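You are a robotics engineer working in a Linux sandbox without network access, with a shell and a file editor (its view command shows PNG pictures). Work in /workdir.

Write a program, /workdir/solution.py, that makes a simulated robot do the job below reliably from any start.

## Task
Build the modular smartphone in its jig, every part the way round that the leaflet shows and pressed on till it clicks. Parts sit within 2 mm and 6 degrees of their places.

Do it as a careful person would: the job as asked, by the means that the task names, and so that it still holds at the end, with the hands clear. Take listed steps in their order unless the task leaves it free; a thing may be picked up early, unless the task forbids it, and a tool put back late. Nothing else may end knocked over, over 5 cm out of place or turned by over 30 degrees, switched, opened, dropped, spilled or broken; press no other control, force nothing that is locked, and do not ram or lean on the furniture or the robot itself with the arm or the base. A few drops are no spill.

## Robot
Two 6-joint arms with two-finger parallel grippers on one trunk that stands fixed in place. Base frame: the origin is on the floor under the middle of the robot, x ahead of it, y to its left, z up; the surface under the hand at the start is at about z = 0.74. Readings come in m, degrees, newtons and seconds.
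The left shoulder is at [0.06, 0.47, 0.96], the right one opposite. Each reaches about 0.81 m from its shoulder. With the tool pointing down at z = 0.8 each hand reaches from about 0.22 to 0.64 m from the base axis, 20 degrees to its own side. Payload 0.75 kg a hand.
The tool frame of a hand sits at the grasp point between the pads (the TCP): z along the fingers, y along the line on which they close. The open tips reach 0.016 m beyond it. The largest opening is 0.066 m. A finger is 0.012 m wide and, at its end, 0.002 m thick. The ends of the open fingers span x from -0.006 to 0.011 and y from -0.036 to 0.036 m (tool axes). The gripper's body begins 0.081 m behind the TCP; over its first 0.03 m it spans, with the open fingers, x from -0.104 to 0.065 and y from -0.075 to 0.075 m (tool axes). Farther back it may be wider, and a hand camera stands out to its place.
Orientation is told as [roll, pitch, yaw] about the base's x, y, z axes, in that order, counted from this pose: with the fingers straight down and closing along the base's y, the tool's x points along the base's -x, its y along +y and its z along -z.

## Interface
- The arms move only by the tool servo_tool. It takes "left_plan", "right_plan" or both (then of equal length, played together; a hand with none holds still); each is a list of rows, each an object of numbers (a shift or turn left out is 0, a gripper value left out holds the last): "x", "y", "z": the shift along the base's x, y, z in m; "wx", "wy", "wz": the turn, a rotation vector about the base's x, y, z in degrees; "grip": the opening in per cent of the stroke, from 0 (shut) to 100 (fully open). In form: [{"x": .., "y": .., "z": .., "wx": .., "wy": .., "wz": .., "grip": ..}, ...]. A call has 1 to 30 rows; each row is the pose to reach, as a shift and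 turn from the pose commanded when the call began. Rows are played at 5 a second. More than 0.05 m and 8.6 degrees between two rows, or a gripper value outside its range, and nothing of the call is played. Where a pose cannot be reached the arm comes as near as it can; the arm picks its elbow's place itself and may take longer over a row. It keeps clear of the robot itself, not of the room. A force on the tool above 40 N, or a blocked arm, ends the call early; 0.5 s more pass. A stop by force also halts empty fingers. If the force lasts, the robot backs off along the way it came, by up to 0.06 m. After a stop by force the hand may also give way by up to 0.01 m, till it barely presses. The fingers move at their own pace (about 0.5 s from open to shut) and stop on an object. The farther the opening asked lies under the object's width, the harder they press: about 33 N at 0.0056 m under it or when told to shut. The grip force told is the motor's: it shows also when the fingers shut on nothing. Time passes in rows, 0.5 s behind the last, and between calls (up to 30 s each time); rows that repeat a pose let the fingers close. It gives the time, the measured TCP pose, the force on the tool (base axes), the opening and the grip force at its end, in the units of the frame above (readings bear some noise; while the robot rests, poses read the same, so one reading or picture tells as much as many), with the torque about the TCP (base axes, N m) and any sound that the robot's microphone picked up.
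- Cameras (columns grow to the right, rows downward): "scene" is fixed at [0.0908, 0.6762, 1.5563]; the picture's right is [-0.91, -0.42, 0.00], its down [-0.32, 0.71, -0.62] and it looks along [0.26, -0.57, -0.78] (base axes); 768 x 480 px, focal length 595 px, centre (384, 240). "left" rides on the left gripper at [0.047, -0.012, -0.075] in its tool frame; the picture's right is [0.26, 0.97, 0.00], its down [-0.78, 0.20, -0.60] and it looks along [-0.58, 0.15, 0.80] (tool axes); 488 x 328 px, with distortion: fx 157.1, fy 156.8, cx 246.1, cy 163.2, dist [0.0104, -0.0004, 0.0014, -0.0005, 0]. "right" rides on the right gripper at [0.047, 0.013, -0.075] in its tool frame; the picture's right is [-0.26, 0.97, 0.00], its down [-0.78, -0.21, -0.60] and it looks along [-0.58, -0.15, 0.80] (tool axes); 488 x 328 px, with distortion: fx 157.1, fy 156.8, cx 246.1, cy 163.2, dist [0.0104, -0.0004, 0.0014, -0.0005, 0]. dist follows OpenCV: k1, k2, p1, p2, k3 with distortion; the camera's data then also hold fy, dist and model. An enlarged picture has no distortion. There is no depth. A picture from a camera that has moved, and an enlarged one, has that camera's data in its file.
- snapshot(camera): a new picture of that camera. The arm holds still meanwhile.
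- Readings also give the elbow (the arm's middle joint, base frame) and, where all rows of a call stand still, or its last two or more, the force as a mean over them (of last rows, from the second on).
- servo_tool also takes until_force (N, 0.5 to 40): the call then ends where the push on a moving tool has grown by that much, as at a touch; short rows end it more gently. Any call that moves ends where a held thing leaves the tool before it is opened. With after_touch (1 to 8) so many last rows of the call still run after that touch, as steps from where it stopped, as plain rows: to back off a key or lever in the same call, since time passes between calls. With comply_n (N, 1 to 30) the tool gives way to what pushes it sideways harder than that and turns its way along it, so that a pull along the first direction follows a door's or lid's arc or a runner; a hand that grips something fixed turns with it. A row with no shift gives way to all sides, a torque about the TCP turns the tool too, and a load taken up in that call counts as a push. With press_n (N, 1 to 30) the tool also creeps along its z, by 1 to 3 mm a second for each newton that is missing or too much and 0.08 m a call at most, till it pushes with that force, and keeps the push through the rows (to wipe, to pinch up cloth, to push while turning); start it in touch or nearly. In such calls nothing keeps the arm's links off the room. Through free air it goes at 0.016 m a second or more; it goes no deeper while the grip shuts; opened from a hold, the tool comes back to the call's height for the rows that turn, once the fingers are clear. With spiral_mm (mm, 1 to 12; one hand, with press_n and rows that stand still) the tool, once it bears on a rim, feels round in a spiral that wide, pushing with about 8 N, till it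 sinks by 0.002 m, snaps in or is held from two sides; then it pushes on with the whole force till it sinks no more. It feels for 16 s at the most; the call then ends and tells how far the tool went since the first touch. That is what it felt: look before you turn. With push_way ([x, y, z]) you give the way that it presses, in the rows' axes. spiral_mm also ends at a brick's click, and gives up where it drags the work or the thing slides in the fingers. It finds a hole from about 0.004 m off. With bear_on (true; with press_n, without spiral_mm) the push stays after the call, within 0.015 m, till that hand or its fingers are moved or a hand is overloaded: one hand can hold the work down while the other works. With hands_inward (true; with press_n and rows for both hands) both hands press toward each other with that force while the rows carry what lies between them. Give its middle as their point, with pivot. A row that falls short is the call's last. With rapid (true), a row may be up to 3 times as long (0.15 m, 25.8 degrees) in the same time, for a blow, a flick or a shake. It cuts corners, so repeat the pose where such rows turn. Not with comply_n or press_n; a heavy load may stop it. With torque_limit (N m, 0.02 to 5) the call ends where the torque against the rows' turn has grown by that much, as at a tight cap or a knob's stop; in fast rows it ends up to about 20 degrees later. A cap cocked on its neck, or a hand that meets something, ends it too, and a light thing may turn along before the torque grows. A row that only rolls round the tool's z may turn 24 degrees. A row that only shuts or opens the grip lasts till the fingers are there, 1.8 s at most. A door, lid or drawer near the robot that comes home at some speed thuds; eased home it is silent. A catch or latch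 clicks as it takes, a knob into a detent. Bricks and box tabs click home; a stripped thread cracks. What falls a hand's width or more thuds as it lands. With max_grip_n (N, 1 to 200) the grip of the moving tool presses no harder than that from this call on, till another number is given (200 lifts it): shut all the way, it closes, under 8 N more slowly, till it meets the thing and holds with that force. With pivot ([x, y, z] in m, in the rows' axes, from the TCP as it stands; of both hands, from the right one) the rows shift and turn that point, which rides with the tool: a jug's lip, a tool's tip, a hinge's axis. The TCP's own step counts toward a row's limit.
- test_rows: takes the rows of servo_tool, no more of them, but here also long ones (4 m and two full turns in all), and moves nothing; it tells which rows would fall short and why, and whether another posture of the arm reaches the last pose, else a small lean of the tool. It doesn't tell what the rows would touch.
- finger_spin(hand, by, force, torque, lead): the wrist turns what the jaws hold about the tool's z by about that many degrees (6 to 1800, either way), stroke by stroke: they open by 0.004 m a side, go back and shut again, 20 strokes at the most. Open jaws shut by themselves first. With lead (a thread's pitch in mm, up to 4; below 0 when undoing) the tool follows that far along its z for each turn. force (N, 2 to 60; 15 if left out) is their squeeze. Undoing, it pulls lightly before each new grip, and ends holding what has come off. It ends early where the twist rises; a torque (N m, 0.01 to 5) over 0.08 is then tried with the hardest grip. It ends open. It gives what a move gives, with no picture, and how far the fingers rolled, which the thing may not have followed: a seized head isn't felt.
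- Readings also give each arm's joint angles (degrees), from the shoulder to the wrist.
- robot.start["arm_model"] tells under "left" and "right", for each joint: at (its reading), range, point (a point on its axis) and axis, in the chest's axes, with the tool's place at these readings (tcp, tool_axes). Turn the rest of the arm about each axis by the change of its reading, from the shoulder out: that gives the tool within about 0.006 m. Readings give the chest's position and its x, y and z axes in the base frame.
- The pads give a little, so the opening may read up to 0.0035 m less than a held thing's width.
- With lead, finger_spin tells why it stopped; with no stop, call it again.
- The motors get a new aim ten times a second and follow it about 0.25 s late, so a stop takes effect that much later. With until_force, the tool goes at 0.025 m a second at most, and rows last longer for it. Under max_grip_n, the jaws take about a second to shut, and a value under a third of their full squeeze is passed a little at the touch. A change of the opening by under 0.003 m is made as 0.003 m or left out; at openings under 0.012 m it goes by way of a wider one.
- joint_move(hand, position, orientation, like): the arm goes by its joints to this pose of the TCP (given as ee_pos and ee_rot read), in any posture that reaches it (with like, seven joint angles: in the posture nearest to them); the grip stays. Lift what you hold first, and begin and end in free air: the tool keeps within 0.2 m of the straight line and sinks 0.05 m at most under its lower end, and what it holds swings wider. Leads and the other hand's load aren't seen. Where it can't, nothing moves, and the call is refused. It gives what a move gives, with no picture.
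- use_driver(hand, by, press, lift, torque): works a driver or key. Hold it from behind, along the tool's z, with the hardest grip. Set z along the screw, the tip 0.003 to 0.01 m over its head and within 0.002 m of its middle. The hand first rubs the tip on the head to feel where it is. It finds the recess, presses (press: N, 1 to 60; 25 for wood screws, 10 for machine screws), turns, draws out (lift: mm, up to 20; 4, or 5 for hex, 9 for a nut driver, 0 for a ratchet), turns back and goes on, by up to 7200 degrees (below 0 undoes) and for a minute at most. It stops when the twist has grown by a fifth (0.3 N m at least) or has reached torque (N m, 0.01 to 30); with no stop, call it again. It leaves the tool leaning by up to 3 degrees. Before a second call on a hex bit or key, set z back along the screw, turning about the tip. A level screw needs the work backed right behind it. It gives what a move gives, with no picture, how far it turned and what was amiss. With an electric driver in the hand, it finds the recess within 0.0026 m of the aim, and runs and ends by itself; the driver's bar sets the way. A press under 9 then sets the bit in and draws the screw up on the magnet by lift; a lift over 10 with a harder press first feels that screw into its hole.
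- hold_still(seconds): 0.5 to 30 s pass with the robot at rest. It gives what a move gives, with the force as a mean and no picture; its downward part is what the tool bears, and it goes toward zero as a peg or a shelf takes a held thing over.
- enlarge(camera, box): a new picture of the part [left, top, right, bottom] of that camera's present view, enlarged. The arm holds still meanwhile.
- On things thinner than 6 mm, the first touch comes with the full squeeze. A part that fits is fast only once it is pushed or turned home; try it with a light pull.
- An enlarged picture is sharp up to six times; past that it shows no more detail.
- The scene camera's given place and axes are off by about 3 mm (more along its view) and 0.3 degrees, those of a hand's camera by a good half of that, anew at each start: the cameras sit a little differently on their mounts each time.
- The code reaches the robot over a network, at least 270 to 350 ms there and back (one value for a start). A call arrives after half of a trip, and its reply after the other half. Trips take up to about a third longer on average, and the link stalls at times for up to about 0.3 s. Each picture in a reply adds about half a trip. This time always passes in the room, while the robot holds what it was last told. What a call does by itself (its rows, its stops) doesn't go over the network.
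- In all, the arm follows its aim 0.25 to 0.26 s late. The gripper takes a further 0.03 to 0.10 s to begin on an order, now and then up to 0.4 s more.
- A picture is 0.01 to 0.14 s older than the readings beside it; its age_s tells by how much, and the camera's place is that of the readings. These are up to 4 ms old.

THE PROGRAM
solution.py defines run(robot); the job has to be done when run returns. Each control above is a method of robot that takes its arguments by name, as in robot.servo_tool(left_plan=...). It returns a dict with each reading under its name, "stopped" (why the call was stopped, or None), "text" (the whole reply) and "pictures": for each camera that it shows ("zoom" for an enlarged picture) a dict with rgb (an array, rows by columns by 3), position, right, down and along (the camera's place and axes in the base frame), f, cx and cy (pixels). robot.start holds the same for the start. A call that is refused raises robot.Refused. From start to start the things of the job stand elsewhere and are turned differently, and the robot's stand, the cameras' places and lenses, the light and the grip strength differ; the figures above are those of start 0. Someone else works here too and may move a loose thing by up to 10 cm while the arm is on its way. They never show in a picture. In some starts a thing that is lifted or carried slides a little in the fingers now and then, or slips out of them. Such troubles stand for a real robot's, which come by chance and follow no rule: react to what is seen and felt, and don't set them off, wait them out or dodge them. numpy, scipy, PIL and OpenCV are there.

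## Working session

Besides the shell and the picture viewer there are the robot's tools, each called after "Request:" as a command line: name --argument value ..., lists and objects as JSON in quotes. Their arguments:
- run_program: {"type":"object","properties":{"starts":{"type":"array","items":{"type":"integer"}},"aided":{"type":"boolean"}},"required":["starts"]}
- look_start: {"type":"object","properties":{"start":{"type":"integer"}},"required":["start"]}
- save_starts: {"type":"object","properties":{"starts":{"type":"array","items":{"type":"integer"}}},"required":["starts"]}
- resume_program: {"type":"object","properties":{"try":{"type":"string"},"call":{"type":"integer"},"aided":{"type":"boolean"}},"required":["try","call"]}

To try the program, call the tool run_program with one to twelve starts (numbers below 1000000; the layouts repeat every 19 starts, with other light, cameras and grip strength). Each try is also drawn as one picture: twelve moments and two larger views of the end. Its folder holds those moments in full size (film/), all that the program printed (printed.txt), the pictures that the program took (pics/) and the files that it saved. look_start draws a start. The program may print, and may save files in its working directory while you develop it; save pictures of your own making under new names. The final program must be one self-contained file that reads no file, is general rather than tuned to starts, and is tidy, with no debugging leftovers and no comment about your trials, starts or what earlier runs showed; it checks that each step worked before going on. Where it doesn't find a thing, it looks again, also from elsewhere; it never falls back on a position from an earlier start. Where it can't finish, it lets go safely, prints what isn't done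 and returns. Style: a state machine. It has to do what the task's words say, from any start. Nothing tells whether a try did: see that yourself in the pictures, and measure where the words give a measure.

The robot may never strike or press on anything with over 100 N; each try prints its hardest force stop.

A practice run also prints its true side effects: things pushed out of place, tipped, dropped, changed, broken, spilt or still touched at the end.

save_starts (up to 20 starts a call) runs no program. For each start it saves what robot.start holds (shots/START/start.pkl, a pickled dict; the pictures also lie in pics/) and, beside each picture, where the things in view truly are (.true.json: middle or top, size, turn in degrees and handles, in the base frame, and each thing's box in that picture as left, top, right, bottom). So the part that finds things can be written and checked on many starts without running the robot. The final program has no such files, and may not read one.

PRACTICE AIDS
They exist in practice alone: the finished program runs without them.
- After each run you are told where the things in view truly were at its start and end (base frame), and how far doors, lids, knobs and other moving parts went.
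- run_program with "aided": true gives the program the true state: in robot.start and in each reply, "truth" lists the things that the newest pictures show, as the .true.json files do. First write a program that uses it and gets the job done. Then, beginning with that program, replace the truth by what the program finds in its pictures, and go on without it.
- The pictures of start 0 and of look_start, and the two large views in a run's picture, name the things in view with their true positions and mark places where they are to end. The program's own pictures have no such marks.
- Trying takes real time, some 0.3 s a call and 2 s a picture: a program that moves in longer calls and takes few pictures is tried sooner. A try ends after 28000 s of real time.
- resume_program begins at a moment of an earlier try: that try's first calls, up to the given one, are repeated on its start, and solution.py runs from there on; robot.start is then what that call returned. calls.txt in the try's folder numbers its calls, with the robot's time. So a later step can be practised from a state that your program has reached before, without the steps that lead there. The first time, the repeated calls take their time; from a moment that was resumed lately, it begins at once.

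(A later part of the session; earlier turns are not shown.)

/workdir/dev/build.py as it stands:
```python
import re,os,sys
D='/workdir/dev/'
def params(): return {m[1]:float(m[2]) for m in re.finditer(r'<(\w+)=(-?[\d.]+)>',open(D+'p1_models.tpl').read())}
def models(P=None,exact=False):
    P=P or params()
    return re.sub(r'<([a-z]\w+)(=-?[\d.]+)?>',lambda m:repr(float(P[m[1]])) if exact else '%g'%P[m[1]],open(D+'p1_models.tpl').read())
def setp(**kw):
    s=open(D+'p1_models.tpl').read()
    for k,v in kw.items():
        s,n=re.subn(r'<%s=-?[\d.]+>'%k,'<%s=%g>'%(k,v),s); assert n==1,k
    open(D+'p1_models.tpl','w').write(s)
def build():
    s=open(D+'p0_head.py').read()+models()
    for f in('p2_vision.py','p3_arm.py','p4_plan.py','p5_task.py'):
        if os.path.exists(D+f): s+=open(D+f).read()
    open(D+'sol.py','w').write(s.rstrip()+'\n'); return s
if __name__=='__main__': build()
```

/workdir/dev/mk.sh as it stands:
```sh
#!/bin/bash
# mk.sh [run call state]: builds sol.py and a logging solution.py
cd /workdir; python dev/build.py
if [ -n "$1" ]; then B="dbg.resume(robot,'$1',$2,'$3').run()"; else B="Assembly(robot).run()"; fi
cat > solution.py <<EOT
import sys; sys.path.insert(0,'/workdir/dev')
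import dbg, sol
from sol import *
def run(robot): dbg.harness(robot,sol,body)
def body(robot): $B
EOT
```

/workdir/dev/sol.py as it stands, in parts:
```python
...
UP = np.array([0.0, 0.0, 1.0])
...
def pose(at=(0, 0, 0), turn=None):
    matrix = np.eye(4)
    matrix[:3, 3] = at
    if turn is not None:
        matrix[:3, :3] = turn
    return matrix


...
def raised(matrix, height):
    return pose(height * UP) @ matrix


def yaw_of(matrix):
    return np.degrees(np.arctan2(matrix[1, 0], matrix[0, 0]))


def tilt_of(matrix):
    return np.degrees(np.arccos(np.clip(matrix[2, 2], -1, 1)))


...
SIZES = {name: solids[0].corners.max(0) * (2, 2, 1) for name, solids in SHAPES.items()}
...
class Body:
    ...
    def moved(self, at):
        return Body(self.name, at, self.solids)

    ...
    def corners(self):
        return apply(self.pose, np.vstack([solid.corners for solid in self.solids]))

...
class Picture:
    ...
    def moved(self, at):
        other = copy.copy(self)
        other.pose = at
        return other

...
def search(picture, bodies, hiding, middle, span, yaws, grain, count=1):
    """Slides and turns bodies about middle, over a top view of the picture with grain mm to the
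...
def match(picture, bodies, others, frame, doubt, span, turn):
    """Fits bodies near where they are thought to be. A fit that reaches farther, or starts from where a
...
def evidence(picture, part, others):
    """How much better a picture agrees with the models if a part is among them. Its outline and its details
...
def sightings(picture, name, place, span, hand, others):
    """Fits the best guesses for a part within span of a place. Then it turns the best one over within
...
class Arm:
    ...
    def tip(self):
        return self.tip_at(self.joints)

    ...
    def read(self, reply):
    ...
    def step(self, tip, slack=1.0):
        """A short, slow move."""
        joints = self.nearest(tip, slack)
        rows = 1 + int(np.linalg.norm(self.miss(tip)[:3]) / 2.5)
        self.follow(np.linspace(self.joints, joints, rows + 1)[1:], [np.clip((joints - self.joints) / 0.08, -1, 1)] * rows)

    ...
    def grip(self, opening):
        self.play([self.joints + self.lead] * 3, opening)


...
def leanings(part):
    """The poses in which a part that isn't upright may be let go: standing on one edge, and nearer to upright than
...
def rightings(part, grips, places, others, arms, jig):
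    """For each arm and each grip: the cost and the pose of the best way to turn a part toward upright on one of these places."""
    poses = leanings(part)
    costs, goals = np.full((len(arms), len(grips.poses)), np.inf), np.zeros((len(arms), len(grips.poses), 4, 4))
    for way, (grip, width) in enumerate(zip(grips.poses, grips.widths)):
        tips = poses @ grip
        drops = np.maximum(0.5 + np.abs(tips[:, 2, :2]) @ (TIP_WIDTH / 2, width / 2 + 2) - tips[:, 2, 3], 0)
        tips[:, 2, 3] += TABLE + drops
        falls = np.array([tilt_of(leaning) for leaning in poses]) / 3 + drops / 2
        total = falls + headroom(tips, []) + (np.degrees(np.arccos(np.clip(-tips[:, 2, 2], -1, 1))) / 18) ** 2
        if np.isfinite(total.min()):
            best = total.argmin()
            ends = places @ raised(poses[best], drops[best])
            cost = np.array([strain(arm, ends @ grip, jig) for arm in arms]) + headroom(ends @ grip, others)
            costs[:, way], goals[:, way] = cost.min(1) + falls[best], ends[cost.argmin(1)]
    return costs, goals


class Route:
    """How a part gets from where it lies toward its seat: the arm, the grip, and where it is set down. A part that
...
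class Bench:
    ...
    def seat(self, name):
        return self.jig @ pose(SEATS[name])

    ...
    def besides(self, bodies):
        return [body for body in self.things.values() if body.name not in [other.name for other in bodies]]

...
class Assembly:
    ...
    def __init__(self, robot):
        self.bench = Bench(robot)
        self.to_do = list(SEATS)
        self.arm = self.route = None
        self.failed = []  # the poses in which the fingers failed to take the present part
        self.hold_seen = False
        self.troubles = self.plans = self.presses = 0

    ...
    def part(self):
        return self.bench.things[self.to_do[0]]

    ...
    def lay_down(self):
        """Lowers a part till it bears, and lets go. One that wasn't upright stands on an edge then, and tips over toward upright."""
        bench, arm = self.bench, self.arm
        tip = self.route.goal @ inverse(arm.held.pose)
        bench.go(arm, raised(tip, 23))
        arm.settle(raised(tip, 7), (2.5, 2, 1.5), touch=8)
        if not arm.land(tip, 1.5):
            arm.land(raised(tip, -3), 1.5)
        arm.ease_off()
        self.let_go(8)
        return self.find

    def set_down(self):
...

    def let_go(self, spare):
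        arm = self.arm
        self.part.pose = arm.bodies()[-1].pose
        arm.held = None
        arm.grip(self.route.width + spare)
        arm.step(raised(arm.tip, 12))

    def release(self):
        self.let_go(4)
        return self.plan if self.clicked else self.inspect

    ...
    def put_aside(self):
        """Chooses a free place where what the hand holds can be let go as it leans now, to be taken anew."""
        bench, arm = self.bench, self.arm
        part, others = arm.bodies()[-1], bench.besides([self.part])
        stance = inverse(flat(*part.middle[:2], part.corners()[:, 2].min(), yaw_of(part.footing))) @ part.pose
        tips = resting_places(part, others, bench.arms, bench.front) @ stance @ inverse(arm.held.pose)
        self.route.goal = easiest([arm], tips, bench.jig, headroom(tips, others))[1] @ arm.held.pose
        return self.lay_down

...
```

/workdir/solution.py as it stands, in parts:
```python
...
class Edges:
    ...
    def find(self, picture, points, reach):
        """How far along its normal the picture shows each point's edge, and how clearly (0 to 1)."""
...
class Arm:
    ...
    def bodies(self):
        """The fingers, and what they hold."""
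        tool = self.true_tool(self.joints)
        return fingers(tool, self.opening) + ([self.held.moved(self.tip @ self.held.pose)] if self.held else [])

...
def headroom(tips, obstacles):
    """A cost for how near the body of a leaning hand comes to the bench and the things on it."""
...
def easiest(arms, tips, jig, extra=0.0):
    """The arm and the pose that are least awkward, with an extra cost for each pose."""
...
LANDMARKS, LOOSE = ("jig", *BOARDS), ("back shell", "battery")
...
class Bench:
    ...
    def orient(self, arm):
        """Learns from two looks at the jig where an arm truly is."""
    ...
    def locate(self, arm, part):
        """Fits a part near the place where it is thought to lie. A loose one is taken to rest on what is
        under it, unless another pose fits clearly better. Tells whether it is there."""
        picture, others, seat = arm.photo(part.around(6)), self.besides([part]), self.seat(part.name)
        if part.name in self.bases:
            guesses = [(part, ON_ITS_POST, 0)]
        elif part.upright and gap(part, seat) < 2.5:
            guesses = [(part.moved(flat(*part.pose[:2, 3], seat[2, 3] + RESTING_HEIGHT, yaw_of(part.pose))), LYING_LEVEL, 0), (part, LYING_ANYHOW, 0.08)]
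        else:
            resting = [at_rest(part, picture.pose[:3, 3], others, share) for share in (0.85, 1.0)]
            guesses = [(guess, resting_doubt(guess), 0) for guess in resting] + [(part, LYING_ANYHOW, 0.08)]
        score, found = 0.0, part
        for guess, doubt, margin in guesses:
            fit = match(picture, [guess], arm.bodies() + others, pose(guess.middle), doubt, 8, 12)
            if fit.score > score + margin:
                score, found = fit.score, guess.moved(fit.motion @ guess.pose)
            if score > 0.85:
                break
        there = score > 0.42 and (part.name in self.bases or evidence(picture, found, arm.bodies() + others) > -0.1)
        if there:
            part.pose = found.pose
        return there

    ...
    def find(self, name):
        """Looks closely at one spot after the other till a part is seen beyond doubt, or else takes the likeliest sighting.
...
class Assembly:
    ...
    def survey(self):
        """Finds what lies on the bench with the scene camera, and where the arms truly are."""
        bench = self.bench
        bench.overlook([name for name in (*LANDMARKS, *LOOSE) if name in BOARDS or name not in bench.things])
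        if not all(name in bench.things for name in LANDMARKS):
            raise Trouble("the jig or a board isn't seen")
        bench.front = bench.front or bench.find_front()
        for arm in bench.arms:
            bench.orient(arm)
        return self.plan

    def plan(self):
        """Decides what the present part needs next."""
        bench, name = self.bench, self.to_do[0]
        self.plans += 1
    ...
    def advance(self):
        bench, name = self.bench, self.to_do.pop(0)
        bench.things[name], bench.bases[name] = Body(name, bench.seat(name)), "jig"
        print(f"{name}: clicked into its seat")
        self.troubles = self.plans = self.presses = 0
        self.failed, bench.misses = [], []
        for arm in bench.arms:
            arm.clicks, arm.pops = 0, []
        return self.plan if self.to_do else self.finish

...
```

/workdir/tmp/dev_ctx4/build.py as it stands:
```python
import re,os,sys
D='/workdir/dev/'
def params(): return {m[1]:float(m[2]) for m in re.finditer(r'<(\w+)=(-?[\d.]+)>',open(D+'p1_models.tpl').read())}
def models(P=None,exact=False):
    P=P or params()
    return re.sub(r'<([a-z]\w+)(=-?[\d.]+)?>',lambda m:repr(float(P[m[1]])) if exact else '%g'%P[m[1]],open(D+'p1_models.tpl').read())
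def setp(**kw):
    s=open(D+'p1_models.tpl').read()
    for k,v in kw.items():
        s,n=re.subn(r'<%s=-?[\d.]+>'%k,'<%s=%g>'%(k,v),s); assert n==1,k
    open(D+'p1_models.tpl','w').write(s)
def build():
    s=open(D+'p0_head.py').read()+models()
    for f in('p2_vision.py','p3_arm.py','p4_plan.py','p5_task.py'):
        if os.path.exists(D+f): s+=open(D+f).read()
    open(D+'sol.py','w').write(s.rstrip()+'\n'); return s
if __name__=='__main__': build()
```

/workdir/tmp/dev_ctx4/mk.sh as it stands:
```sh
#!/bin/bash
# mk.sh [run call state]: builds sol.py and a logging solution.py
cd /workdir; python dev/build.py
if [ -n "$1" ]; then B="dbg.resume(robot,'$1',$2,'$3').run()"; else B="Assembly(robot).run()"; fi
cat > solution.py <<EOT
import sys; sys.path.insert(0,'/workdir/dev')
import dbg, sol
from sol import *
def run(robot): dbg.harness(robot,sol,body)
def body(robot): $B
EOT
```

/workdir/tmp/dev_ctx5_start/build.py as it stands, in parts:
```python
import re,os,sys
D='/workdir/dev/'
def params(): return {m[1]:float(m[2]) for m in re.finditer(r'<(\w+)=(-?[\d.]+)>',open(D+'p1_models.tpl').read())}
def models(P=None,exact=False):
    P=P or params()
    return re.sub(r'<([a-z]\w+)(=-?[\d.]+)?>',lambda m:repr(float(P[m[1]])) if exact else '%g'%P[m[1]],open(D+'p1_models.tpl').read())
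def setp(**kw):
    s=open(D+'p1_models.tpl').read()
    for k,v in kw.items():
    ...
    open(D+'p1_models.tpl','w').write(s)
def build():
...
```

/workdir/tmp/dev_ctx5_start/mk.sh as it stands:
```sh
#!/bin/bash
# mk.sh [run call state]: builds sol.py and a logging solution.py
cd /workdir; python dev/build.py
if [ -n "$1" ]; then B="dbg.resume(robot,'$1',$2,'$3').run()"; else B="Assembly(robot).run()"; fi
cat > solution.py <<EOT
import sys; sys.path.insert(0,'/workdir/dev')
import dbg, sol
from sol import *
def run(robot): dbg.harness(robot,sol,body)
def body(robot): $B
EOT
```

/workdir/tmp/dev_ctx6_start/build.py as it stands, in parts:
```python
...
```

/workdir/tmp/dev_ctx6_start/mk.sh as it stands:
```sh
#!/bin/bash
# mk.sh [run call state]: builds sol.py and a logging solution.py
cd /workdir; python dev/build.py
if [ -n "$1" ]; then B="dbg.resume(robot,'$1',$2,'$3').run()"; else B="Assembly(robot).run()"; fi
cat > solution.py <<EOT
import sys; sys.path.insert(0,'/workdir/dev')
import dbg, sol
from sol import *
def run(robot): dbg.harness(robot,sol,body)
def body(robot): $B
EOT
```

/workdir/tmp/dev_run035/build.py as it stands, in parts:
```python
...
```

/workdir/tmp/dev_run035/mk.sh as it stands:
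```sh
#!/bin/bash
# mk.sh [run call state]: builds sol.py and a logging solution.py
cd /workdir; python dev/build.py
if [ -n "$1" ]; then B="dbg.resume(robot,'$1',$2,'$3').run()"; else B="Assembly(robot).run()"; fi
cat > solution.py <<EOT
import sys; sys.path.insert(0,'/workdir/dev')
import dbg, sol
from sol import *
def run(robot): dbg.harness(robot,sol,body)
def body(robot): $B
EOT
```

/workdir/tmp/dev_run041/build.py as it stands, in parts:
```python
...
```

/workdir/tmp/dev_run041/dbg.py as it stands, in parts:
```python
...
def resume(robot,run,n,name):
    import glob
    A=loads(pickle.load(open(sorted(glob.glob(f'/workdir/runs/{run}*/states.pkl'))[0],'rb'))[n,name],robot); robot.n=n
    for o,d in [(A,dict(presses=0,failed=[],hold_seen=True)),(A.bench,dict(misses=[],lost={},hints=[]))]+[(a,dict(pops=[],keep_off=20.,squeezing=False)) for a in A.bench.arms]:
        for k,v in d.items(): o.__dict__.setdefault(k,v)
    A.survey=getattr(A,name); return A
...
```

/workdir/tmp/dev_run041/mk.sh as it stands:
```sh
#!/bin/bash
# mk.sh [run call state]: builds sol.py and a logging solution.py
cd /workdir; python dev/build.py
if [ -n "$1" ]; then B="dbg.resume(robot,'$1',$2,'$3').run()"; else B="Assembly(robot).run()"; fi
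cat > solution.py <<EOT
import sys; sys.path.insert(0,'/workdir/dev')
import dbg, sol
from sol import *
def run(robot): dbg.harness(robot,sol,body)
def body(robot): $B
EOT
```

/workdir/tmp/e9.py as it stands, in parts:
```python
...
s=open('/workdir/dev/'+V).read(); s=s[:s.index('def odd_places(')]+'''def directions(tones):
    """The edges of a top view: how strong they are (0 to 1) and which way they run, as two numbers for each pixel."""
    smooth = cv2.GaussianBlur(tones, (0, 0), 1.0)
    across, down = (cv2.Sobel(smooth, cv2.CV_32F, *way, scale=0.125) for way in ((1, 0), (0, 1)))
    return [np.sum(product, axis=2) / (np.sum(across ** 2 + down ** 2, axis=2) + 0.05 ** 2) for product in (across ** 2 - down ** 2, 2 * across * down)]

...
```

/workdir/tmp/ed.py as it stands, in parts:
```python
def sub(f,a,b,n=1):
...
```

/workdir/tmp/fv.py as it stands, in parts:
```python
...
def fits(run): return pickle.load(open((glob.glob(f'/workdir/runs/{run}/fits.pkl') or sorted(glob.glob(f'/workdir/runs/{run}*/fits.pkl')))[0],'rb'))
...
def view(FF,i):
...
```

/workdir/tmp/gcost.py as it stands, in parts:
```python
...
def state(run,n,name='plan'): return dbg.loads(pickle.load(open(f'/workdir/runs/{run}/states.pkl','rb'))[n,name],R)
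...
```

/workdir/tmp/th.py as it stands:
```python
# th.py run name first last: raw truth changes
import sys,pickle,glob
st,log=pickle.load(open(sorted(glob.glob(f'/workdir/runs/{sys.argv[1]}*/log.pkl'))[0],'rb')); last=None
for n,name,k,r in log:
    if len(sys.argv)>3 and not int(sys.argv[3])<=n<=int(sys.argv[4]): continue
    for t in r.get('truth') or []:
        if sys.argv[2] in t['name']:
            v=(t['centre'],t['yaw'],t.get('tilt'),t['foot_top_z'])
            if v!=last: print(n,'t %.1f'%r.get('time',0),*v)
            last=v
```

```bash
cd /workdir/tmp; cat fv.py | head -40; cat > mk2.py <<'E'
from fv import *
FF=fits('041_start26')
for i in (2254,3147):
    F,p,b,o=view(FF,i); part=b[0].moved(F['motion']@b[0].pose)
    mid=pose(SIZES['flex strip'][2]/2*UP)
    print(i,F['score'],evidence(p,part,o),part.pose[:3,3],part.pose[:3,2], 'eye',p.pose[:3,3])
    hand=[x for x in o if x.name=='finger']; oth=[x for x in o if x.name!='finger']
    for w,q in sorted(sightings(p,'flex strip',part.middle,20,hand,oth),key=lambda s:-s[0])[:4]: print('   %.2f'%w,q.pose[:3,3],q.pose[:3,2],yaw_of(q.pose))
E
python mk2.py; grep -n "^== find" -A400 ../runs/041_start26/log.txt | grep -c travel
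```

```text
# usage: fv.py run cols zoom fitnumbers...   (run = glob prefix, e.g. 021 or 021_start3); 'r' suffix = raw picture
import sys; sys.path.insert(0,'/workdir/dev')
from v import *
def fits(run): return pickle.load(open((glob.glob(f'/workdir/runs/{run}/fits.pkl') or sorted(glob.glob(f'/workdir/runs/{run}*/fits.pkl')))[0],'rb'))
def bodies(l): return [ROBOT if n=="robot" else Body(n,T,FINGERS[1 if f else -1] if n=="finger" else None) for n,T,f in l]
def view(FF,i):
    F=FF[0][i]; p=Picture.__new__(Picture); p.rgb=cv2.imdecode(FF[1][F['pic']],1).astype(np.float32); p.size=np.array(p.rgb.shape[1::-1]); p.f,p.centre,p.pose=F['cam']
    return F,p,bodies(F['bodies']),bodies(F['others'])
if __name__=='__main__':
    FF=fits(sys.argv[1]); ims=[]
    for i in sys.argv[4:]:
        F,p,b,o=view(FF,int(i.rstrip('r'))); z=float(sys.argv[3])*488/p.size[0]
        im=overlay(p,[x.moved(F['motion']@x.pose) for x in b],o,z=z) if i[-1]!='r' else cv2.resize((255*(p.rgb/255)**.7).astype(np.uint8),None,fx=z,fy=z,interpolation=cv2.INTER_CUBIC)
        cv2.putText(im,'%s @%d %.2f'%(i,F['n'],F['score']),(4,16),0,.55,(255,0,255),2); ims.append(im)
    tile(ims,int(sys.argv[2]))
2254 0.49746027014019245 -0.21366748964865206 [ 364.18 -144.22  747.95] [ 0.87 -0.5  -0.01] eye [ 338.31 -179.82  864.69]
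   -0.19 [ 364.2  -144.18  747.79] [ 0.87 -0.5  -0.  ] -119.92155294080912
   -0.22 [ 364.22 -144.16  747.77] [ 0.87 -0.5  -0.  ] 60.06616549730505
   -1.06 [ 366.36 -145.58  747.78] [-0.87  0.5  -0.  ] 60.15341207685251
   -1.07 [ 366.37 -145.61  747.77] [-0.87  0.5  -0.  ] -119.84573242097598
3147 0.46494643084207155 -0.3585264370855128 [ 364.01 -144.5   748.04] [ 0.87 -0.5   0.01] eye [ 339.67 -176.31  871.68]
   -0.14 [ 373.19 -129.93  747.76] [ 0.86 -0.51  0.  ] 59.65002092114682
   -0.37 [ 370.88 -133.93  747.78] [ 0.86 -0.51  0.  ] -120.39464671182704
   -0.39 [ 364.02 -144.5   747.85] [ 0.87 -0.5   0.  ] 60.098748349023566
   -0.53 [ 367.57 -146.88  747.88] [-0.88  0.47 -0.  ] -118.09282268147625
204
```

```bash
cd /workdir/tmp; cat > mk3.py <<'E'
from ed import *
sub(T,'''        """Finds what lies on the bench with the scene camera, and where the arms truly are."""''','''        """Finds what lies on the bench, and where the arms truly are. What the scene camera
        doesn't show is looked for with the hands, so that nothing is put down on it."""''')
sub(T,'''            bench.orient(arm)
        return self.plan
''','''            bench.orient(arm)
        for name in LOOSE:
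            if name not in bench.things:
                bench.find(name)
        return self.plan
''')
sub(T,'''        there = score > 0.42 and (part.name in self.bases or evidence(picture, found, arm.bodies() + others) > -0.1)
''','''        least = -0.1 if found.upright else -0.5  # a part on its edge shows little of itself
        there = score > 0.42 and (part.name in self.bases or evidence(picture, found, arm.bodies() + others) > least)
''')
sub(T,'''        """Chooses a free place where what the hand holds can be let go as it leans now, to be taken anew."""''','''        """Chooses a free place where what the hand holds can be let go as it leans now, to be taken anew.
        It keeps away from the places where the part didn't come down."""''')
sub(T,'''        self.route.goal = easiest([arm], tips, bench.jig, headroom(tips, others))[1] @ arm.held.pose
''','''        self.blocked.append(self.route.goal[:2, 3])
        nearness = sum(np.exp(-np.sum(((tips @ arm.held.pose)[:, :2, 3] - place) ** 2, axis=1) / 50 ** 2) for place in self.blocked)
        self.route.goal = easiest([arm], tips, bench.jig, headroom(tips, others) + 8 * nearness)[1] @ arm.held.pose
''')
sub(T,'''        self.hold_seen = False
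        self.troubles''','''        self.blocked = []  # the places where it didn't come down
        self.hold_seen = False
        self.troubles''')
sub(T,'''        self.failed, bench.misses = [], []''','''        self.failed, self.blocked, bench.misses = [], [], []''')
E
python mk3.py; cd ..; sed -i 's/dict(presses=0,failed=\[\],hold_seen=True)/dict(presses=0,failed=[],blocked=[],hold_seen=True)/' dev/dbg.py; bash dev/mk.sh 041_start26 1048 plan; cat solution.py
```

```text
import sys; sys.path.insert(0,'/workdir/dev')
import dbg, sol
from sol import *
def run(robot): dbg.harness(robot,sol,body)
def body(robot): dbg.resume(robot,'041_start26',1048,'plan').run()
```

Request:
resume_program --try "041_start26" --call 1048 --aided true

```text
start 26: the program ran to its end; ended at 2993 s after 179 calls; force stops 0; side effects: none; picture: runs/042_start26/film.png
truly, at the start (base frame, m): slim black battery middle [0.541, -0.216, 0.753], turned 72.0 degrees; green logic board middle [0.445, 0.206, 0.754], turned -87.0 degrees; blue socket board middle [0.311, 0.195, 0.755], turned -87.0 degrees; large silver camera middle [0.447, -0.141, 0.755], turned -113.0 degrees; gold camera middle [0.377, 0.263, 0.755], turned -87.0 degrees; small red camera middle [0.424, -0.197, 0.755], turned -113.0 degrees; grey earpiece middle [0.375, 0.203, 0.754], turned -87.0 degrees; black speaker box middle [0.477, -0.278, 0.755], turned -113.0 degrees; white card reader middle [0.374, 0.323, 0.754], turned -87.0 degrees; purple headphone module middle [0.406, -0.254, 0.755], turned -113.0 degrees; copper vibration module middle [0.447, 0.267, 0.754], turned -87.0 degrees; chip shield middle [0.444, 0.327, 0.754], turned -87.0 degrees; amber flex strip middle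 [0.366, -0.173, 0.755], turned -113.0 degrees; orange back shell middle [0.36, 0.062, 0.751], turned -94.0 degrees; black lens bezel middle [0.306, 0.294, 0.754], turned -87.0 degrees; module board middle [0.438, -0.203, 0.746], turned -113.0 degrees
truly, at the end (base frame, m): slim black battery middle [0.473, 0.04, 0.761], turned -90.0 degrees; green logic board middle [0.463, 0.085, 0.76], turned -90.0 degrees; blue socket board middle [0.473, -0.023, 0.761], turned -90.0 degrees; large silver camera middle [0.495, 0.102, 0.762], turned -90.0 degrees; gold camera middle [0.495, 0.082, 0.761], turned -90.0 degrees; small red camera middle [0.45, 0.106, 0.761], turned -91.0 degrees; grey earpiece middle [0.472, 0.106, 0.761], turned -91.0 degrees; black speaker box middle [0.456, -0.002, 0.761], turned -90.0 degrees; white card reader middle [0.494, -0.002, 0.76], turned -90.0 degrees; purple headphone module middle [0.497, -0.023, 0.761], turned -90.0 degrees; copper vibration module middle [0.449, -0.023, 0.76], turned 179.0 degrees; chip shield middle [0.456, 0.085, 0.763], turned -90.0 degrees; amber flex strip middle [0.626, -0.153, 0.743], turned -33.0 degrees; orange back shell middle [0.36, 0.062, 0.751], turned -94.0 degrees; black lens bezel middle [0.306, 0.294, 0.754], turned -87.0 degrees; module board middle [0.377, 0.263, 0.746], turned -87.0 degrees
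flex strip: out of reach
flex strip: out of reach
flex strip: out of reach
flex strip: out of reach
flex strip: out of reach
flex strip: out of reach
flex strip: out of reach
flex strip: out of reach
flex strip: out of reach
flex strip: out of reach
flex strip: out of reach
Not done: flex strip, back shell, lens bezel
```

```bash
cd /workdir; grep -n "^== \|TROUBLE\|route\|DROP\|!!\|    [LR] " runs/042_start26/log.txt | cut -c1-200 | head -70; python tmp/th.py 042_start26 "flex strip" 1040 1200 | head -30
```

```text
1:== plan ['flex strip'] @1048 t=2423
2:   route right tilt 0 width 2.8900000000000015 + 15 cost 36.1 rest [ 397.91 -170.89  747.79] lean 90 hand 0 from [ 364.   -144.48  747.79] yaw -120 tilt 90
3:== pick ['flex strip'] @1048 t=2423
4:    R travel @1049 (1) [ 0.54  1.09  0.89  0.17  0.05 -0.04] Fz -0.3 open 18.3 r 448
16:    R settle @1052 (1) [-1.24 -0.44 -1.36 -0.6   0.54  0.06] Fz -0.3 open 18.3 r 446
26:    R settle @1056 (3) [-0.49  0.2   0.14 -0.34  0.16  0.83] Fz -0.4 open 18.3 r 446
27:    R grip @1057 (1) [ 366.94 -145.91  745.73] Fz 0.1 open 2.1 r 447
30:== set_down ['flex strip'] @1059 t=2449
31:    R travel @1060 (1) [ 0.38  1.59  0.54 -0.07 -0.31  0.32] Fz -0.3 open 2.1 r 451
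36:    R settle @1063 (1) [-0.29  0.91  0.64 -0.07  0.25 -0.04] Fz 0.0 open 2.1 r 450
42:    R land @1066 (1) [-0.62 -0.22 -0.6  -0.33  0.28 -0.06] Fz 5.3 open 2.1 r 449
43:    R ease_off @1067 (1) [ 397.48 -174.09  744.99] Fz 0.4 open 2.1 r 449
49:== release ['flex strip'] @1069 t=2463
50:    R grip @1070 (1) [ 396.63 -174.81  745.71] Fz -0.0 open 6.1 r 448
51:== inspect ['flex strip'] @1071 t=2468
52:    R travel @1072 (1) [-0.44 -1.02  0.24 -0.2   0.07  0.11] Fz 0.4 open 35.1 r 448
65:== plan ['flex strip'] @1074 t=2470
66:   route right tilt 36 width 2.8900000000000015 + 15 cost 34.2 turn [ 351.57 -162.97  778.63] lean 40 hand 68 from [ 397.32 -170.47  747.9 ] yaw -172 tilt 90
67:== pick ['flex strip'] @1074 t=2470
68:    R travel @1075 (1) [-0.87 -1.68  2.5  -0.37  0.06  0.06] Fz 0.2 open 18.1 r 451
80:    R settle @1080 (3) [-0.08  0.11 -1.67  0.34  0.13 -0.13] Fz -2.2 open 18.1 r 453
90:    R settle @1085 (4) [-0.21 -0.11 -0.03  0.17  0.49 -0.02] Fz 0.2 open 18.1 r 453
91:    R grip @1086 (1) [ 402.26 -173.47  748.49] Fz -0.2 open 2.1 r 453
95:== lay_down ['flex strip'] @1088 t=2504
96:    R travel @1089 (1) [ 0.33 -0.71  1.7  -0.08  0.1   0.3 ] Fz 0.9 open 2.1 r 424
97:    R settle @1090 (1) [ 0.52  0.71  0.33 -0.13 -0.28 -0.08] Fz -0.9 open 2.1 r 425
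98:    R land @1091 (1) [-0.54  1.79  0.66 -0.78  0.06  0.57] Fz 6.5 open 2.1 r 425
99:    R ease_off @1092 (1) [ 351.02 -159.95  784.92] Fz 0.3 open 2.1 r 425
100:    R grip @1093 (1) [ 351.12 -159.85  784.82] Fz -0.2 open 11.1 r 426
101:== find ['flex strip'] @1094 t=2521
102:    R travel @1095 (1) [-0.95  0.1  -2.42 -0.21  0.35 -0.16] Fz -0.9 open 65.9 r 423
147:== plan ['flex strip'] @1097 t=2527
148:   route right tilt 32 width 7.1 + 15 cost 45.1 turn [ 474.23 -121.42  797.74] lean 90 hand 58 from [ 378.06 -163.32  749.63] yaw -129 tilt 180
149:== pick ['flex strip'] @1097 t=2527
150:    R travel @1098 (1) [-0.61  0.25  3.31 -0.01  0.1   0.11] Fz 0.0 open 21.6 r 439
162:    R settle @1102 (2) [-0.37 -0.33 -0.54 -0.17 -0.07  0.12] Fz 0.5 open 21.6 r 439
172:    R settle @1106 (3) [ 0.44 -0.1  -0.35 -0.07 -0.26  0.19] Fz -0.7 open 21.6 r 440
173:    R grip @1107 (1) [ 377.22 -165.24  748.6 ] Fz -0.1 open 6.1 r 440
176:== lay_down ['flex strip'] @1109 t=2558
177:    R travel @1110 (1) [ 2.03 -0.97 -0.67  0.04 -0.2  -0.21] Fz -0.9 open 6.1 r 543
178:    R settle @1111 (1) [ 0.18 -1.1   0.44  0.41  0.58 -0.23] Fz -0.9 open 6.1 r 541
179:    R land @1112 (1) [0.95 1.   2.3  0.61 0.03 0.27] Fz 6.6 open 6.1 r 543
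180:    R ease_off @1113 (1) [ 476.8  -121.42  798.39] Fz 0.1 open 6.1 r 543
181:    R grip @1114 (1) [ 476.77 -121.44  798.58] Fz -0.4 open 15.1 r 543
182:== find ['flex strip'] @1115 t=2577
183:    R travel @1116 (1) [-0.    0.27 -0.56 -0.04  0.06  0.01] Fz -1.1 open 65.9 r 544
236:    R travel @1119 (1) [-1.46 -0.36 -0.17  0.02  0.06  0.22] Fz 0.3 open 65.9 r 542
281:    R travel @1122 (1) [ 1.16 -0.2  -0.66  0.2  -0.06 -0.07] Fz -0.7 open 65.9 r 573
326:== plan ['flex strip'] @1124 t=2595
327:   route right tilt 32 width 7.1 + 4 cost 48.9 turn [ 612.23 -131.42  793.5 ] lean 90 hand 58 from [ 534.33 -149.29  749.83] yaw 157 tilt 180
328:== pick ['flex strip'] @1124 t=2595
329:    R travel @1125 (1) [ 1.53 -0.41  0.65  0.09  0.07 -0.13] Fz 0.1 open 10.7 r 575
341:    R settle @1128 (1) [-1.12  0.29  0.17 -0.32  0.49 -0.11] Fz -0.4 open 10.7 r 573
351:    R settle @1133 (4) [ 0.06  1.35  0.43 -0.03 -0.06  0.36] Fz 0.6 open 10.5 r 575
352:    R grip @1134 (1) [ 536.1  -148.53  749.31] Fz 0.1 open 6.1 r 575
355:== lay_down ['flex strip'] @1136 t=2630
356:    R travel @1138 (2) [ 0.57 -1.76 -1.19 -0.09  0.12 -0.07] Fz -0.4 open 6.1 r 648
357:    R settle @1139 (1) [-0.29  0.19 -1.27  0.29  0.7  -0.02] Fz -1.1 open 6.1 r 648
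358:    R land @1140 (1) [0.31 0.13 1.64 0.27 0.02 0.01] Fz 6.1 open 6.1 r 649
359:    R ease_off @1141 (1) [ 613.5  -131.98  793.64] Fz -0.9 open 6.1 r 649
360:    R grip @1142 (1) [ 613.37 -132.84  793.98] Fz -0.4 open 15.1 r 648
361:== find ['flex strip'] @1143 t=2651
362:    R travel @1144 (1) [ 0.64  1.21 -1.1   0.15 -0.16  0.02] Fz 0.2 open 65.7 r 641
415:    R travel @1147 (1) [-1.1  -1.84  0.13 -0.21  0.19 -0.06] Fz -1.0 open 65.7 r 633
460:    R travel @1150 (1) [ 1.1   3.34  8.8   0.36 -0.63  0.08] Fz 5.5 open 65.5 r 678
511:== plan ['flex strip'] @1151 t=2669
512:   TROUBLE out of reach
513:== recover ['flex strip'] @1151 t=2669
514:== find ['flex strip'] @1152 t=2681
515:    R travel @1153 (1) [-4.54 10.95  5.79  0.33 -0.22  0.92] Fz 5.1 open 65.5 r 683
1049 t 2431.4 [0.359, -0.151, 0.748] -120.0 90 [0.745, 0.752]
1057 t 2445.5 [0.358, -0.15, 0.749] -119.0 90 [0.745, 0.752]
1058 t 2448.9 [0.358, -0.151, 0.77] -119.0 90 [0.766, 0.774]
1059 t 0.0 [0.358, -0.151, 0.77] -119.0 90 [0.767, 0.774]
1060 t 2453.7 [0.39, -0.175, 0.772] -172.0 90 [0.768, 0.777]
1063 t 2457.8 [0.39, -0.177, 0.756] -172.0 90 [0.753, 0.76]
1066 t 2461.8 [0.39, -0.178, 0.749] -172.0 90 [0.745, 0.752]
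1067 t 2463.0 [0.39, -0.177, 0.749] -172.0 90 [0.745, 0.752]
1070 t 2465.7 [0.39, -0.177, 0.748] -172.0 90 [0.745, 0.752]
1086 t 2500.2 [0.39, -0.178, 0.749] -172.0 91 [0.745, 0.752]
1087 t 2503.6 [0.391, -0.178, 0.771] -172.0 90 [0.767, 0.774]
1088 t 0.0 [0.391, -0.178, 0.771] -172.0 90 [0.768, 0.775]
1089 t 2509.9 [0.344, -0.172, 0.803] -112.0 39 [0.767, 0.839]
1090 t 2513.1 [0.344, -0.17, 0.786] -112.0 39 [0.75, 0.822]
1091 t 2515.9 [0.343, -0.169, 0.78] -112.0 37 [0.745, 0.814]
1092 t 2517.2 [0.343, -0.17, 0.78] -112.0 37 [0.745, 0.814]
1093 t 2518.8 [0.344, -0.168, 0.777] -111.0 34 [0.745, 0.809]
1094 t 2521.4 [0.341, -0.171, 0.783] -110.0 41 [0.745, 0.82]
1106 t 2553.6 [0.371, -0.168, 0.748] -130.0 180 [0.745, 0.751]
1108 t 2558.5 [0.371, -0.168, 0.768] -130.0 180 [0.765, 0.771]
1110 t 2565.5 [0.47, -0.128, 0.818] 65.0 90 [0.765, 0.872]
1111 t 2568.5 [0.468, -0.128, 0.803] 136.0 91 [0.75, 0.857]
1112 t 2571.3 [0.469, -0.126, 0.799] 135.0 91 [0.745, 0.852]
1113 t 2572.5 [0.469, -0.126, 0.799] 140.0 91 [0.745, 0.852]
1114 t 2574.1 [0.527, -0.154, 0.748] 157.0 180 [0.745, 0.751]
1134 t 2626.3 [0.527, -0.152, 0.748] 157.0 180 [0.745, 0.751]
1135 t 2629.5 [0.527, -0.152, 0.768] 157.0 180 [0.765, 0.771]
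1137 t 2637.0 [0.597, -0.141, 0.837] 63.0 96 [0.786, 0.889]
1138 t 2639.6 [0.606, -0.138, 0.813] -29.0 90 [0.76, 0.867]
1139 t 2642.4 [0.605, -0.136, 0.797] -16.0 94 [0.744, 0.851]
```

```bash
cd /workdir; cat > tmp/mk4.py <<'E'
import glob,re,collections
for f in sorted(glob.glob('/workdir/runs/0[34]*/log.txt')):
    run=f.split('/')[-2]
    if run[:3]<'036': continue
    L=open(f).read().split('\n'); name=None; last=None; done=None
    for l in L:
        if l.startswith('== '):
            m=re.match(r"== (\w+) \['(.*)'\]",l)
            if not m: continue
            if m[1]=='lay_down' or m[1]=='turn': done=last
            if m[1] in('put_aside','advance','recover'): done=last=None
            name=m[2]
        if l.startswith('   route'):
            t=int(l.split('tilt')[-1])
            if done: print(run[:3]+'_'+run.split('start')[1],name[:8],done,'->',t,end=' | '); done=None
            m=re.search(r'tilt (\d+) width ([\d.]+).* turn .* lean (\d+) hand (\d+)',l)
            last=(t,'t'+m[1],'w%.0f'%float(m[2]),'L'+m[3],'h'+m[4]) if m else None
            if last: last='%d %s %s %s %s'%last
E
python tmp/mk4.py | tr '|' '\n' | awk '{$1="";print}' | sort | awk '{printf "%s;", $0} END{print ""}' | fold -w 4000
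```

```text
; battery 165 t33 w56 L80 h52 -> 180; card rea 147 t15 w18 L80 h52 -> 90; card rea 180 t40 w18 L90 h50 -> 90; card rea 180 t40 w20 L90 h50 -> 111; card rea 68 t3 w18 L20 h46 -> 0; card rea 90 t40 w18 L15 h35 -> 0; card rea 90 t40 w20 L15 h35 -> 0; card rea 97 t40 w20 L20 h38 -> 0; chip shi 151 t20 w22 L85 h47 -> 90; chip shi 180 t36 w22 L90 h54 -> 90; chip shi 180 t40 w22 L90 h50 -> 90; chip shi 180 t40 w22 L90 h50 -> 91; chip shi 90 t44 w22 L15 h31 -> 0; chip shi 90 t44 w22 L15 h31 -> 0; chip shi 90 t44 w22 L15 h31 -> 0; chip shi 91 t41 w22 L15 h35 -> 0; earpiece 178 t40 w8 L90 h50 -> 90; earpiece 180 t36 w16 L90 h54 -> 90; earpiece 180 t36 w16 L90 h54 -> 90; earpiece 180 t36 w16 L90 h54 -> 90; earpiece 180 t36 w8 L90 h54 -> 90; earpiece 180 t40 w16 L90 h50 -> 90; earpiece 180 t40 w16 L90 h50 -> 90; earpiece 180 t40 w8 L90 h50 -> 90; earpiece 180 t40 w8 L90 h50 -> 90; earpiece 180 t40 w8 L90 h50 -> 90; earpiece 180 t40 w8 L90 h50 -> 90; earpiece 180 t40 w8 L90 h50 -> 90; earpiece 90 t40 w16 L10 h40 -> 0; earpiece 90 t40 w16 L10 h40 -> 180; earpiece 90 t40 w16 L10 h40 -> 180; earpiece 90 t44 w16 L5 h41 -> 0; earpiece 90 t44 w16 L5 h41 -> 180; earpiece 90 t44 w16 L5 h41 -> 180; earpiece 90 t44 w16 L5 h41 -> 180; earpiece 90 t44 w8 L15 h31 -> 180; earpiece 90 t44 w8 L15 h31 -> 180; earpiece 90 t44 w8 L15 h31 -> 180; earpiece 90 t44 w8 L15 h31 -> 180; earpiece 90 t44 w8 L15 h31 -> 180; earpiece 90 t44 w8 L15 h31 -> 180; earpiece 90 t44 w8 L15 h31 -> 180; flex str 177 t42 w7 L80 h56 -> 0; flex str 180 t32 w7 L90 h58 -> 180; flex str 180 t40 w7 L85 h55 -> 0; flex str 180 t44 w7 L80 h56 -> 0; flex str 90 t36 w3 L40 h68 -> 180; gold cam 165 t35 w12 L85 h47 -> 180; gold cam 180 t36 w12 L90 h54 -> 180; gold cam 180 t40 w12 L90 h50 -> 83; gold cam 180 t40 w12 L90 h50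 -> 90; gold cam 180 t44 w12 L90 h46 -> 90; gold cam 90 t28 w12 L25 h37 -> 0; gold cam 90 t40 w12 L15 h35 -> 0; gold cam 90 t40 w12 L15 h35 -> 0; gold cam 90 t40 w12 L15 h35 -> 0; gold cam 90 t40 w12 L15 h35 -> 0; gold cam 90 t40 w12 L15 h35 -> 0; headphon 179 t37 w8 L90 h54 -> 90; headphon 179 t39 w8 L90 h50 -> 90; headphon 179 t43 w8 L85 h51 -> 90; headphon 179 t43 w8 L85 h51 -> 90; headphon 179 t43 w8 L85 h51 -> 90; headphon 180 t44 w14 L90 h46 -> 90; headphon 89 t39 w14 L10 h40 -> 0; headphon 90 t20 w14 L30 h40 -> 0; headphon 90 t20 w8 L30 h40 -> 0; headphon 90 t20 w8 L30 h40 -> 0; headphon 90 t36 w8 L20 h34 -> 0; headphon 90 t40 w14 L10 h40 -> 0; headphon 90 t40 w8 L15 h35 -> 0; headphon 90 t40 w8 L15 h35 -> 0; lens bez 180 t40 w20 L85 h55 -> 90; lens bez 90 t40 w20 L10 h40 -> 0; logic bo 179 t36 w40 L90 h54 -> 90; logic bo 180 t44 w40 L85 h51 -> 90; logic bo 90 t20 w40 L30 h40 -> 0; logic bo 90 t40 w40 L15 h35 -> 0; logic bo 90 t40 w40 L15 h35 -> 0; red came 179 t43 w9 L90 h46 -> 90; red came 180 t36 w9 L90 h54 -> 180; red came 180 t36 w9 L90 h54 -> 90; red came 180 t36 w9 L90 h54 -> 90; red came 180 t44 w9 L90 h46 -> 90; red came 90 t20 w9 L30 h40 -> 0; red came 90 t20 w9 L30 h40 -> 0; red came 90 t40 w9 L10 h40 -> 0; red came 90 t44 w9 L5 h41 -> 0; silver c 171 t30 w15 L90 h54 -> 90; silver c 179 t43 w15 L85 h51 -> 180; silver c 180 t40 w15 L90 h50 -> 180; silver c 180 t44 w15 L85 h51 -> 76; silver c 180 t48 w15 L85 h47 -> 90; silver c 76 t22 w15 L20 h38 -> 0; silver c 87 t25 w15 L20 h42 -> 0; silver c 87 t41 w15 L15 h31 -> 0; silver c 90 t28 w15 L20 h42 -> 0; silver c 90 t44 w15 L15 h31 -> 0; silver c 90 t44 w15 L15 h31 -> 0; socket b 90 t36 w14 L15 h39 -> 0; speaker 180 t40 w28 L90 h50 -> 91; speaker 91 t33 w28 L15 h43 -> 0; speaker 93 t43 w28 L15 h35 -> 0; vibratio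 179 t40 w11 L90 h50 -> 90; vibratio 179 t44 w11 L90 h46 -> 90; vibratio 47 t5 w11 L5 h37 -> 0; vibratio 48 t6 w11 L5 h37 -> 0; vibratio 89 t23 w11 L25 h41 -> 0; vibratio 90 t20 w11 L30 h40 -> 0; vibratio 90 t28 w11 L20 h42 -> 0;
```

```bash
cd /workdir; python tmp/mk4.py | tr '|' '\n' | grep "earpiece\|flex\|battery" | awk '{printf "%s;", $0} END{print ""}'
```

```text
 036_44 earpiece 90 t40 w16 L10 h40 -> 180 ; 036_44 earpiece 180 t40 w16 L90 h50 -> 90 ; 036_44 earpiece 90 t44 w16 L5 h41 -> 0 ; 036_53 earpiece 180 t36 w16 L90 h54 -> 90 ; 036_53 earpiece 90 t44 w16 L5 h41 -> 180 ; 036_53 earpiece 180 t36 w16 L90 h54 -> 90 ; 036_53 earpiece 90 t44 w16 L5 h41 -> 180 ; 036_53 earpiece 180 t36 w16 L90 h54 -> 90 ; 036_53 earpiece 90 t44 w16 L5 h41 -> 180 ; 036_53 earpiece 180 t40 w16 L90 h50 -> 90 ; 036_53 earpiece 90 t40 w16 L10 h40 -> 180 ; 036_53 earpiece 180 t36 w8 L90 h54 -> 90 ; 036_53 earpiece 90 t44 w8 L15 h31 -> 180 ; 036_53 earpiece 180 t40 w8 L90 h50 -> 90 ; 036_53 earpiece 90 t44 w8 L15 h31 -> 180 ; 036_53 earpiece 180 t40 w8 L90 h50 -> 90 ; 036_53 earpiece 90 t44 w8 L15 h31 -> 180 ; 036_53 earpiece 178 t40 w8 L90 h50 -> 90 ; 036_53 earpiece 90 t44 w8 L15 h31 -> 180 ; 036_53 earpiece 180 t40 w8 L90 h50 -> 90 ; 036_53 earpiece 90 t44 w8 L15 h31 -> 180 ; 036_53 earpiece 180 t40 w8 L90 h50 -> 90 ; 036_53 earpiece 90 t44 w8 L15 h31 -> 180 ; 036_53 earpiece 180 t40 w8 L90 h50 -> 90 ; 036_53 earpiece 90 t44 w8 L15 h31 -> 180 ; 037_53 flex str 180 t44 w7 L80 h56 -> 0 ; 038_27 flex str 177 t42 w7 L80 h56 -> 0 ; 041_34 earpiece 90 t40 w16 L10 h40 -> 0 ; 041_39 flex str 180 t40 w7 L85 h55 -> 0 ; 041_51 battery 165 t33 w56 L80 h52 -> 180 ; 042_26 flex str 90 t36 w3 L40 h68 -> 180 ; 042_26 flex str 180 t32 w7 L90 h58 -> 180 ;
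```

```bash
cd /workdir/tmp; cat > mk5.py <<'E'
from ed import *
sub(P,'''    """For each arm and each grip: the cost and the pose of the best way to turn a part toward upright on one of these places."""
    poses = leanings(part)
''','''    """For each arm and each grip: the cost and the pose of the best way to turn a part toward upright on one of these
    places. A long part that is stood on end may fall either way, and one that falls far out is hard to take again."""
    poses = leanings(part)
    leans, heights = np.transpose([(tilt_of(leaning), part.moved(leaning).corners()[:, 2].max()) for leaning in poses])
    reach = np.min([np.linalg.norm(places[:, :2, 3] - arm.shoulder[:2], axis=1) for arm in arms], axis=0)
    remoteness = (np.maximum(reach - 560, 0) / 40) ** 2
''')
sub(P,'''        falls = np.array([tilt_of(leaning) for leaning in poses]) / 3 + drops / 2
''','''        falls = leans / 3 + 12 * (leans > 82) * (heights > 40) + drops / 2
''')
sub(P,'''for arm in arms]) + headroom(ends @ grip, others)
''','''for arm in arms]) + headroom(ends @ grip, others) + remoteness
''')
sub(T,'''        self.let_go(8)
        return self.find
''','''        self.let_go(8, -15 * arm.tip[:3, 2])
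        return self.find
''')
sub(T,'''    def let_go(self, spare):
''','''    def let_go(self, spare, retreat):
''')
sub(T,'''        arm.grip(self.route.width + spare)
        arm.step(raised(arm.tip, 12))
''','''        arm.grip(self.route.width + spare)
        arm.step(pose(retreat) @ arm.tip)
''')
sub(T,'''        self.let_go(4)
''','''        self.let_go(4, 12 * UP)
''')
E
python mk5.py; cd ..; python dev/build.py; for a in "042_start26 1097" "042_start26 1124" "042_start26 1074" "041_start51 64" "041_start51 122" "041_start35 746"  "041_start35 760"; do python - $a <<'E'
import sys; sys.path.insert(0,'/workdir/tmp')
from gcost import *
A=state(sys.argv[1],int(sys.argv[2])); b=A.bench; part=A.part; t=time.time()
r=Route(part,b.seat(part.name),b.besides([part]),b.arms,b.jig,b.front,A.failed)
print(sys.argv[1:],part.name,part.pose[:3,3].round(),r.arm.side,r.purpose,'cost %.1f tilt %.0f w %.0f'%(r.cost,180-tilt_of(part.pose@r.grip),r.width),r.goal[:3,3].round(),'lean %.0f hand %.0f'%(tilt_of(r.goal),180-tilt_of(r.goal@r.grip)),'%.0f s'%(time.time()-t))
E
done
```

```text
['042_start26', '1097'] flex strip [ 378. -163.  750.] right turn cost 46.0 tilt 32 w 7 [258.   4. 793.] lean 80 hand 68 7 s
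['042_start26', '1124'] flex strip [ 534. -149.  750.] right turn cost 49.9 tilt 32 w 7 [258.   4. 793.] lean 80 hand 68 6 s
['042_start26', '1074'] flex strip [ 397. -170.  748.] right turn cost 34.2 tilt 36 w 3 [ 352. -163.  779.] lean 40 hand 68 6 s
['041_start51', '64'] battery [271. -74. 750.] left turn cost 45.1 tilt 43 w 56 [265. -56. 770.] lean 80 hand 60 8 s
['041_start51', '122'] battery [266. -66. 748.] right turn cost 46.5 tilt 36 w 56 [263.  23. 770.] lean 80 hand 60 8 s
['041_start35', '746'] speaker [534. -34. 758.] right turn cost 14.3 tilt 40 w 18 [450. 112. 742.] lean 10 hand 40 11 s
['041_start35', '760'] speaker [540. -31. 749.] right turn cost 44.0 tilt 40 w 28 [408. -41. 753.] lean 90 hand 50 13 s
```

```bash
cd /workdir; bash dev/mk.sh 041_start26 1048 plan
```

```text
(no output)
```

Request:
resume_program --try "041_start26" --call 1048 --aided true

```text
start 26: the program ran to its end; ended at 2836 s after 179 calls; force stops 0; side effects: none; picture: runs/043_start26/film.png
truly, at the start (base frame, m): slim black battery middle [0.541, -0.216, 0.753], turned 72.0 degrees; green logic board middle [0.445, 0.206, 0.754], turned -87.0 degrees; blue socket board middle [0.311, 0.195, 0.755], turned -87.0 degrees; large silver camera middle [0.447, -0.141, 0.755], turned -113.0 degrees; gold camera middle [0.377, 0.263, 0.755], turned -87.0 degrees; small red camera middle [0.424, -0.197, 0.755], turned -113.0 degrees; grey earpiece middle [0.375, 0.203, 0.754], turned -87.0 degrees; black speaker box middle [0.477, -0.278, 0.755], turned -113.0 degrees; white card reader middle [0.374, 0.323, 0.754], turned -87.0 degrees; purple headphone module middle [0.406, -0.254, 0.755], turned -113.0 degrees; copper vibration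 module middle [0.447, 0.267, 0.754], turned -87.0 degrees; chip shield middle [0.444, 0.327, 0.754], turned -87.0 degrees; amber flex strip middle [0.366, -0.173, 0.755], turned -113.0 degrees; orange back shell middle [0.36, 0.062, 0.751], turned -94.0 degrees; black lens bezel middle [0.306, 0.294, 0.754], turned -87.0 degrees; module board middle [0.438, -0.203, 0.746], turned -113.0 degrees
truly, at the end (base frame, m): slim black battery middle [0.473, 0.04, 0.761], turned -90.0 degrees; green logic board middle [0.463, 0.085, 0.76], turned -90.0 degrees; blue socket board middle [0.473, -0.023, 0.761], turned -90.0 degrees; small red camera middle [0.45, 0.106, 0.761], turned -91.0 degrees; grey earpiece middle [0.472, 0.106, 0.761], turned -91.0 degrees; black speaker box middle [0.456, -0.002, 0.761], turned -90.0 degrees; white card reader middle [0.493, -0.002, 0.76], turned -90.0 degrees; purple headphone module middle [0.497, -0.023, 0.761], turned -90.0 degrees; chip shield middle [0.456, 0.085, 0.763], turned -90.0 degrees; orange back shell middle [0.473, 0.04, 0.769], turned -90.0 degrees; black lens bezel middle [0.495, 0.092, 0.771], turned -90.0 degrees; module board middle [0.377, 0.263, 0.746], turned -87.0 degrees; smartphone frame middle [0.473, 0.04, 0.757], turned -90.0 degrees; module board middle [0.438, -0.203, 0.746], turned -113.0 degrees
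flex strip: clicked into its seat
back shell: clicked into its seat
lens bezel: clicked into its seat
The phone is built.
```

```bash
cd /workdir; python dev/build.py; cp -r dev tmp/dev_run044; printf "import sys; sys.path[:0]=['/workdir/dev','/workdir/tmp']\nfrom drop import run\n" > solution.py
```

```text
(no output)
```

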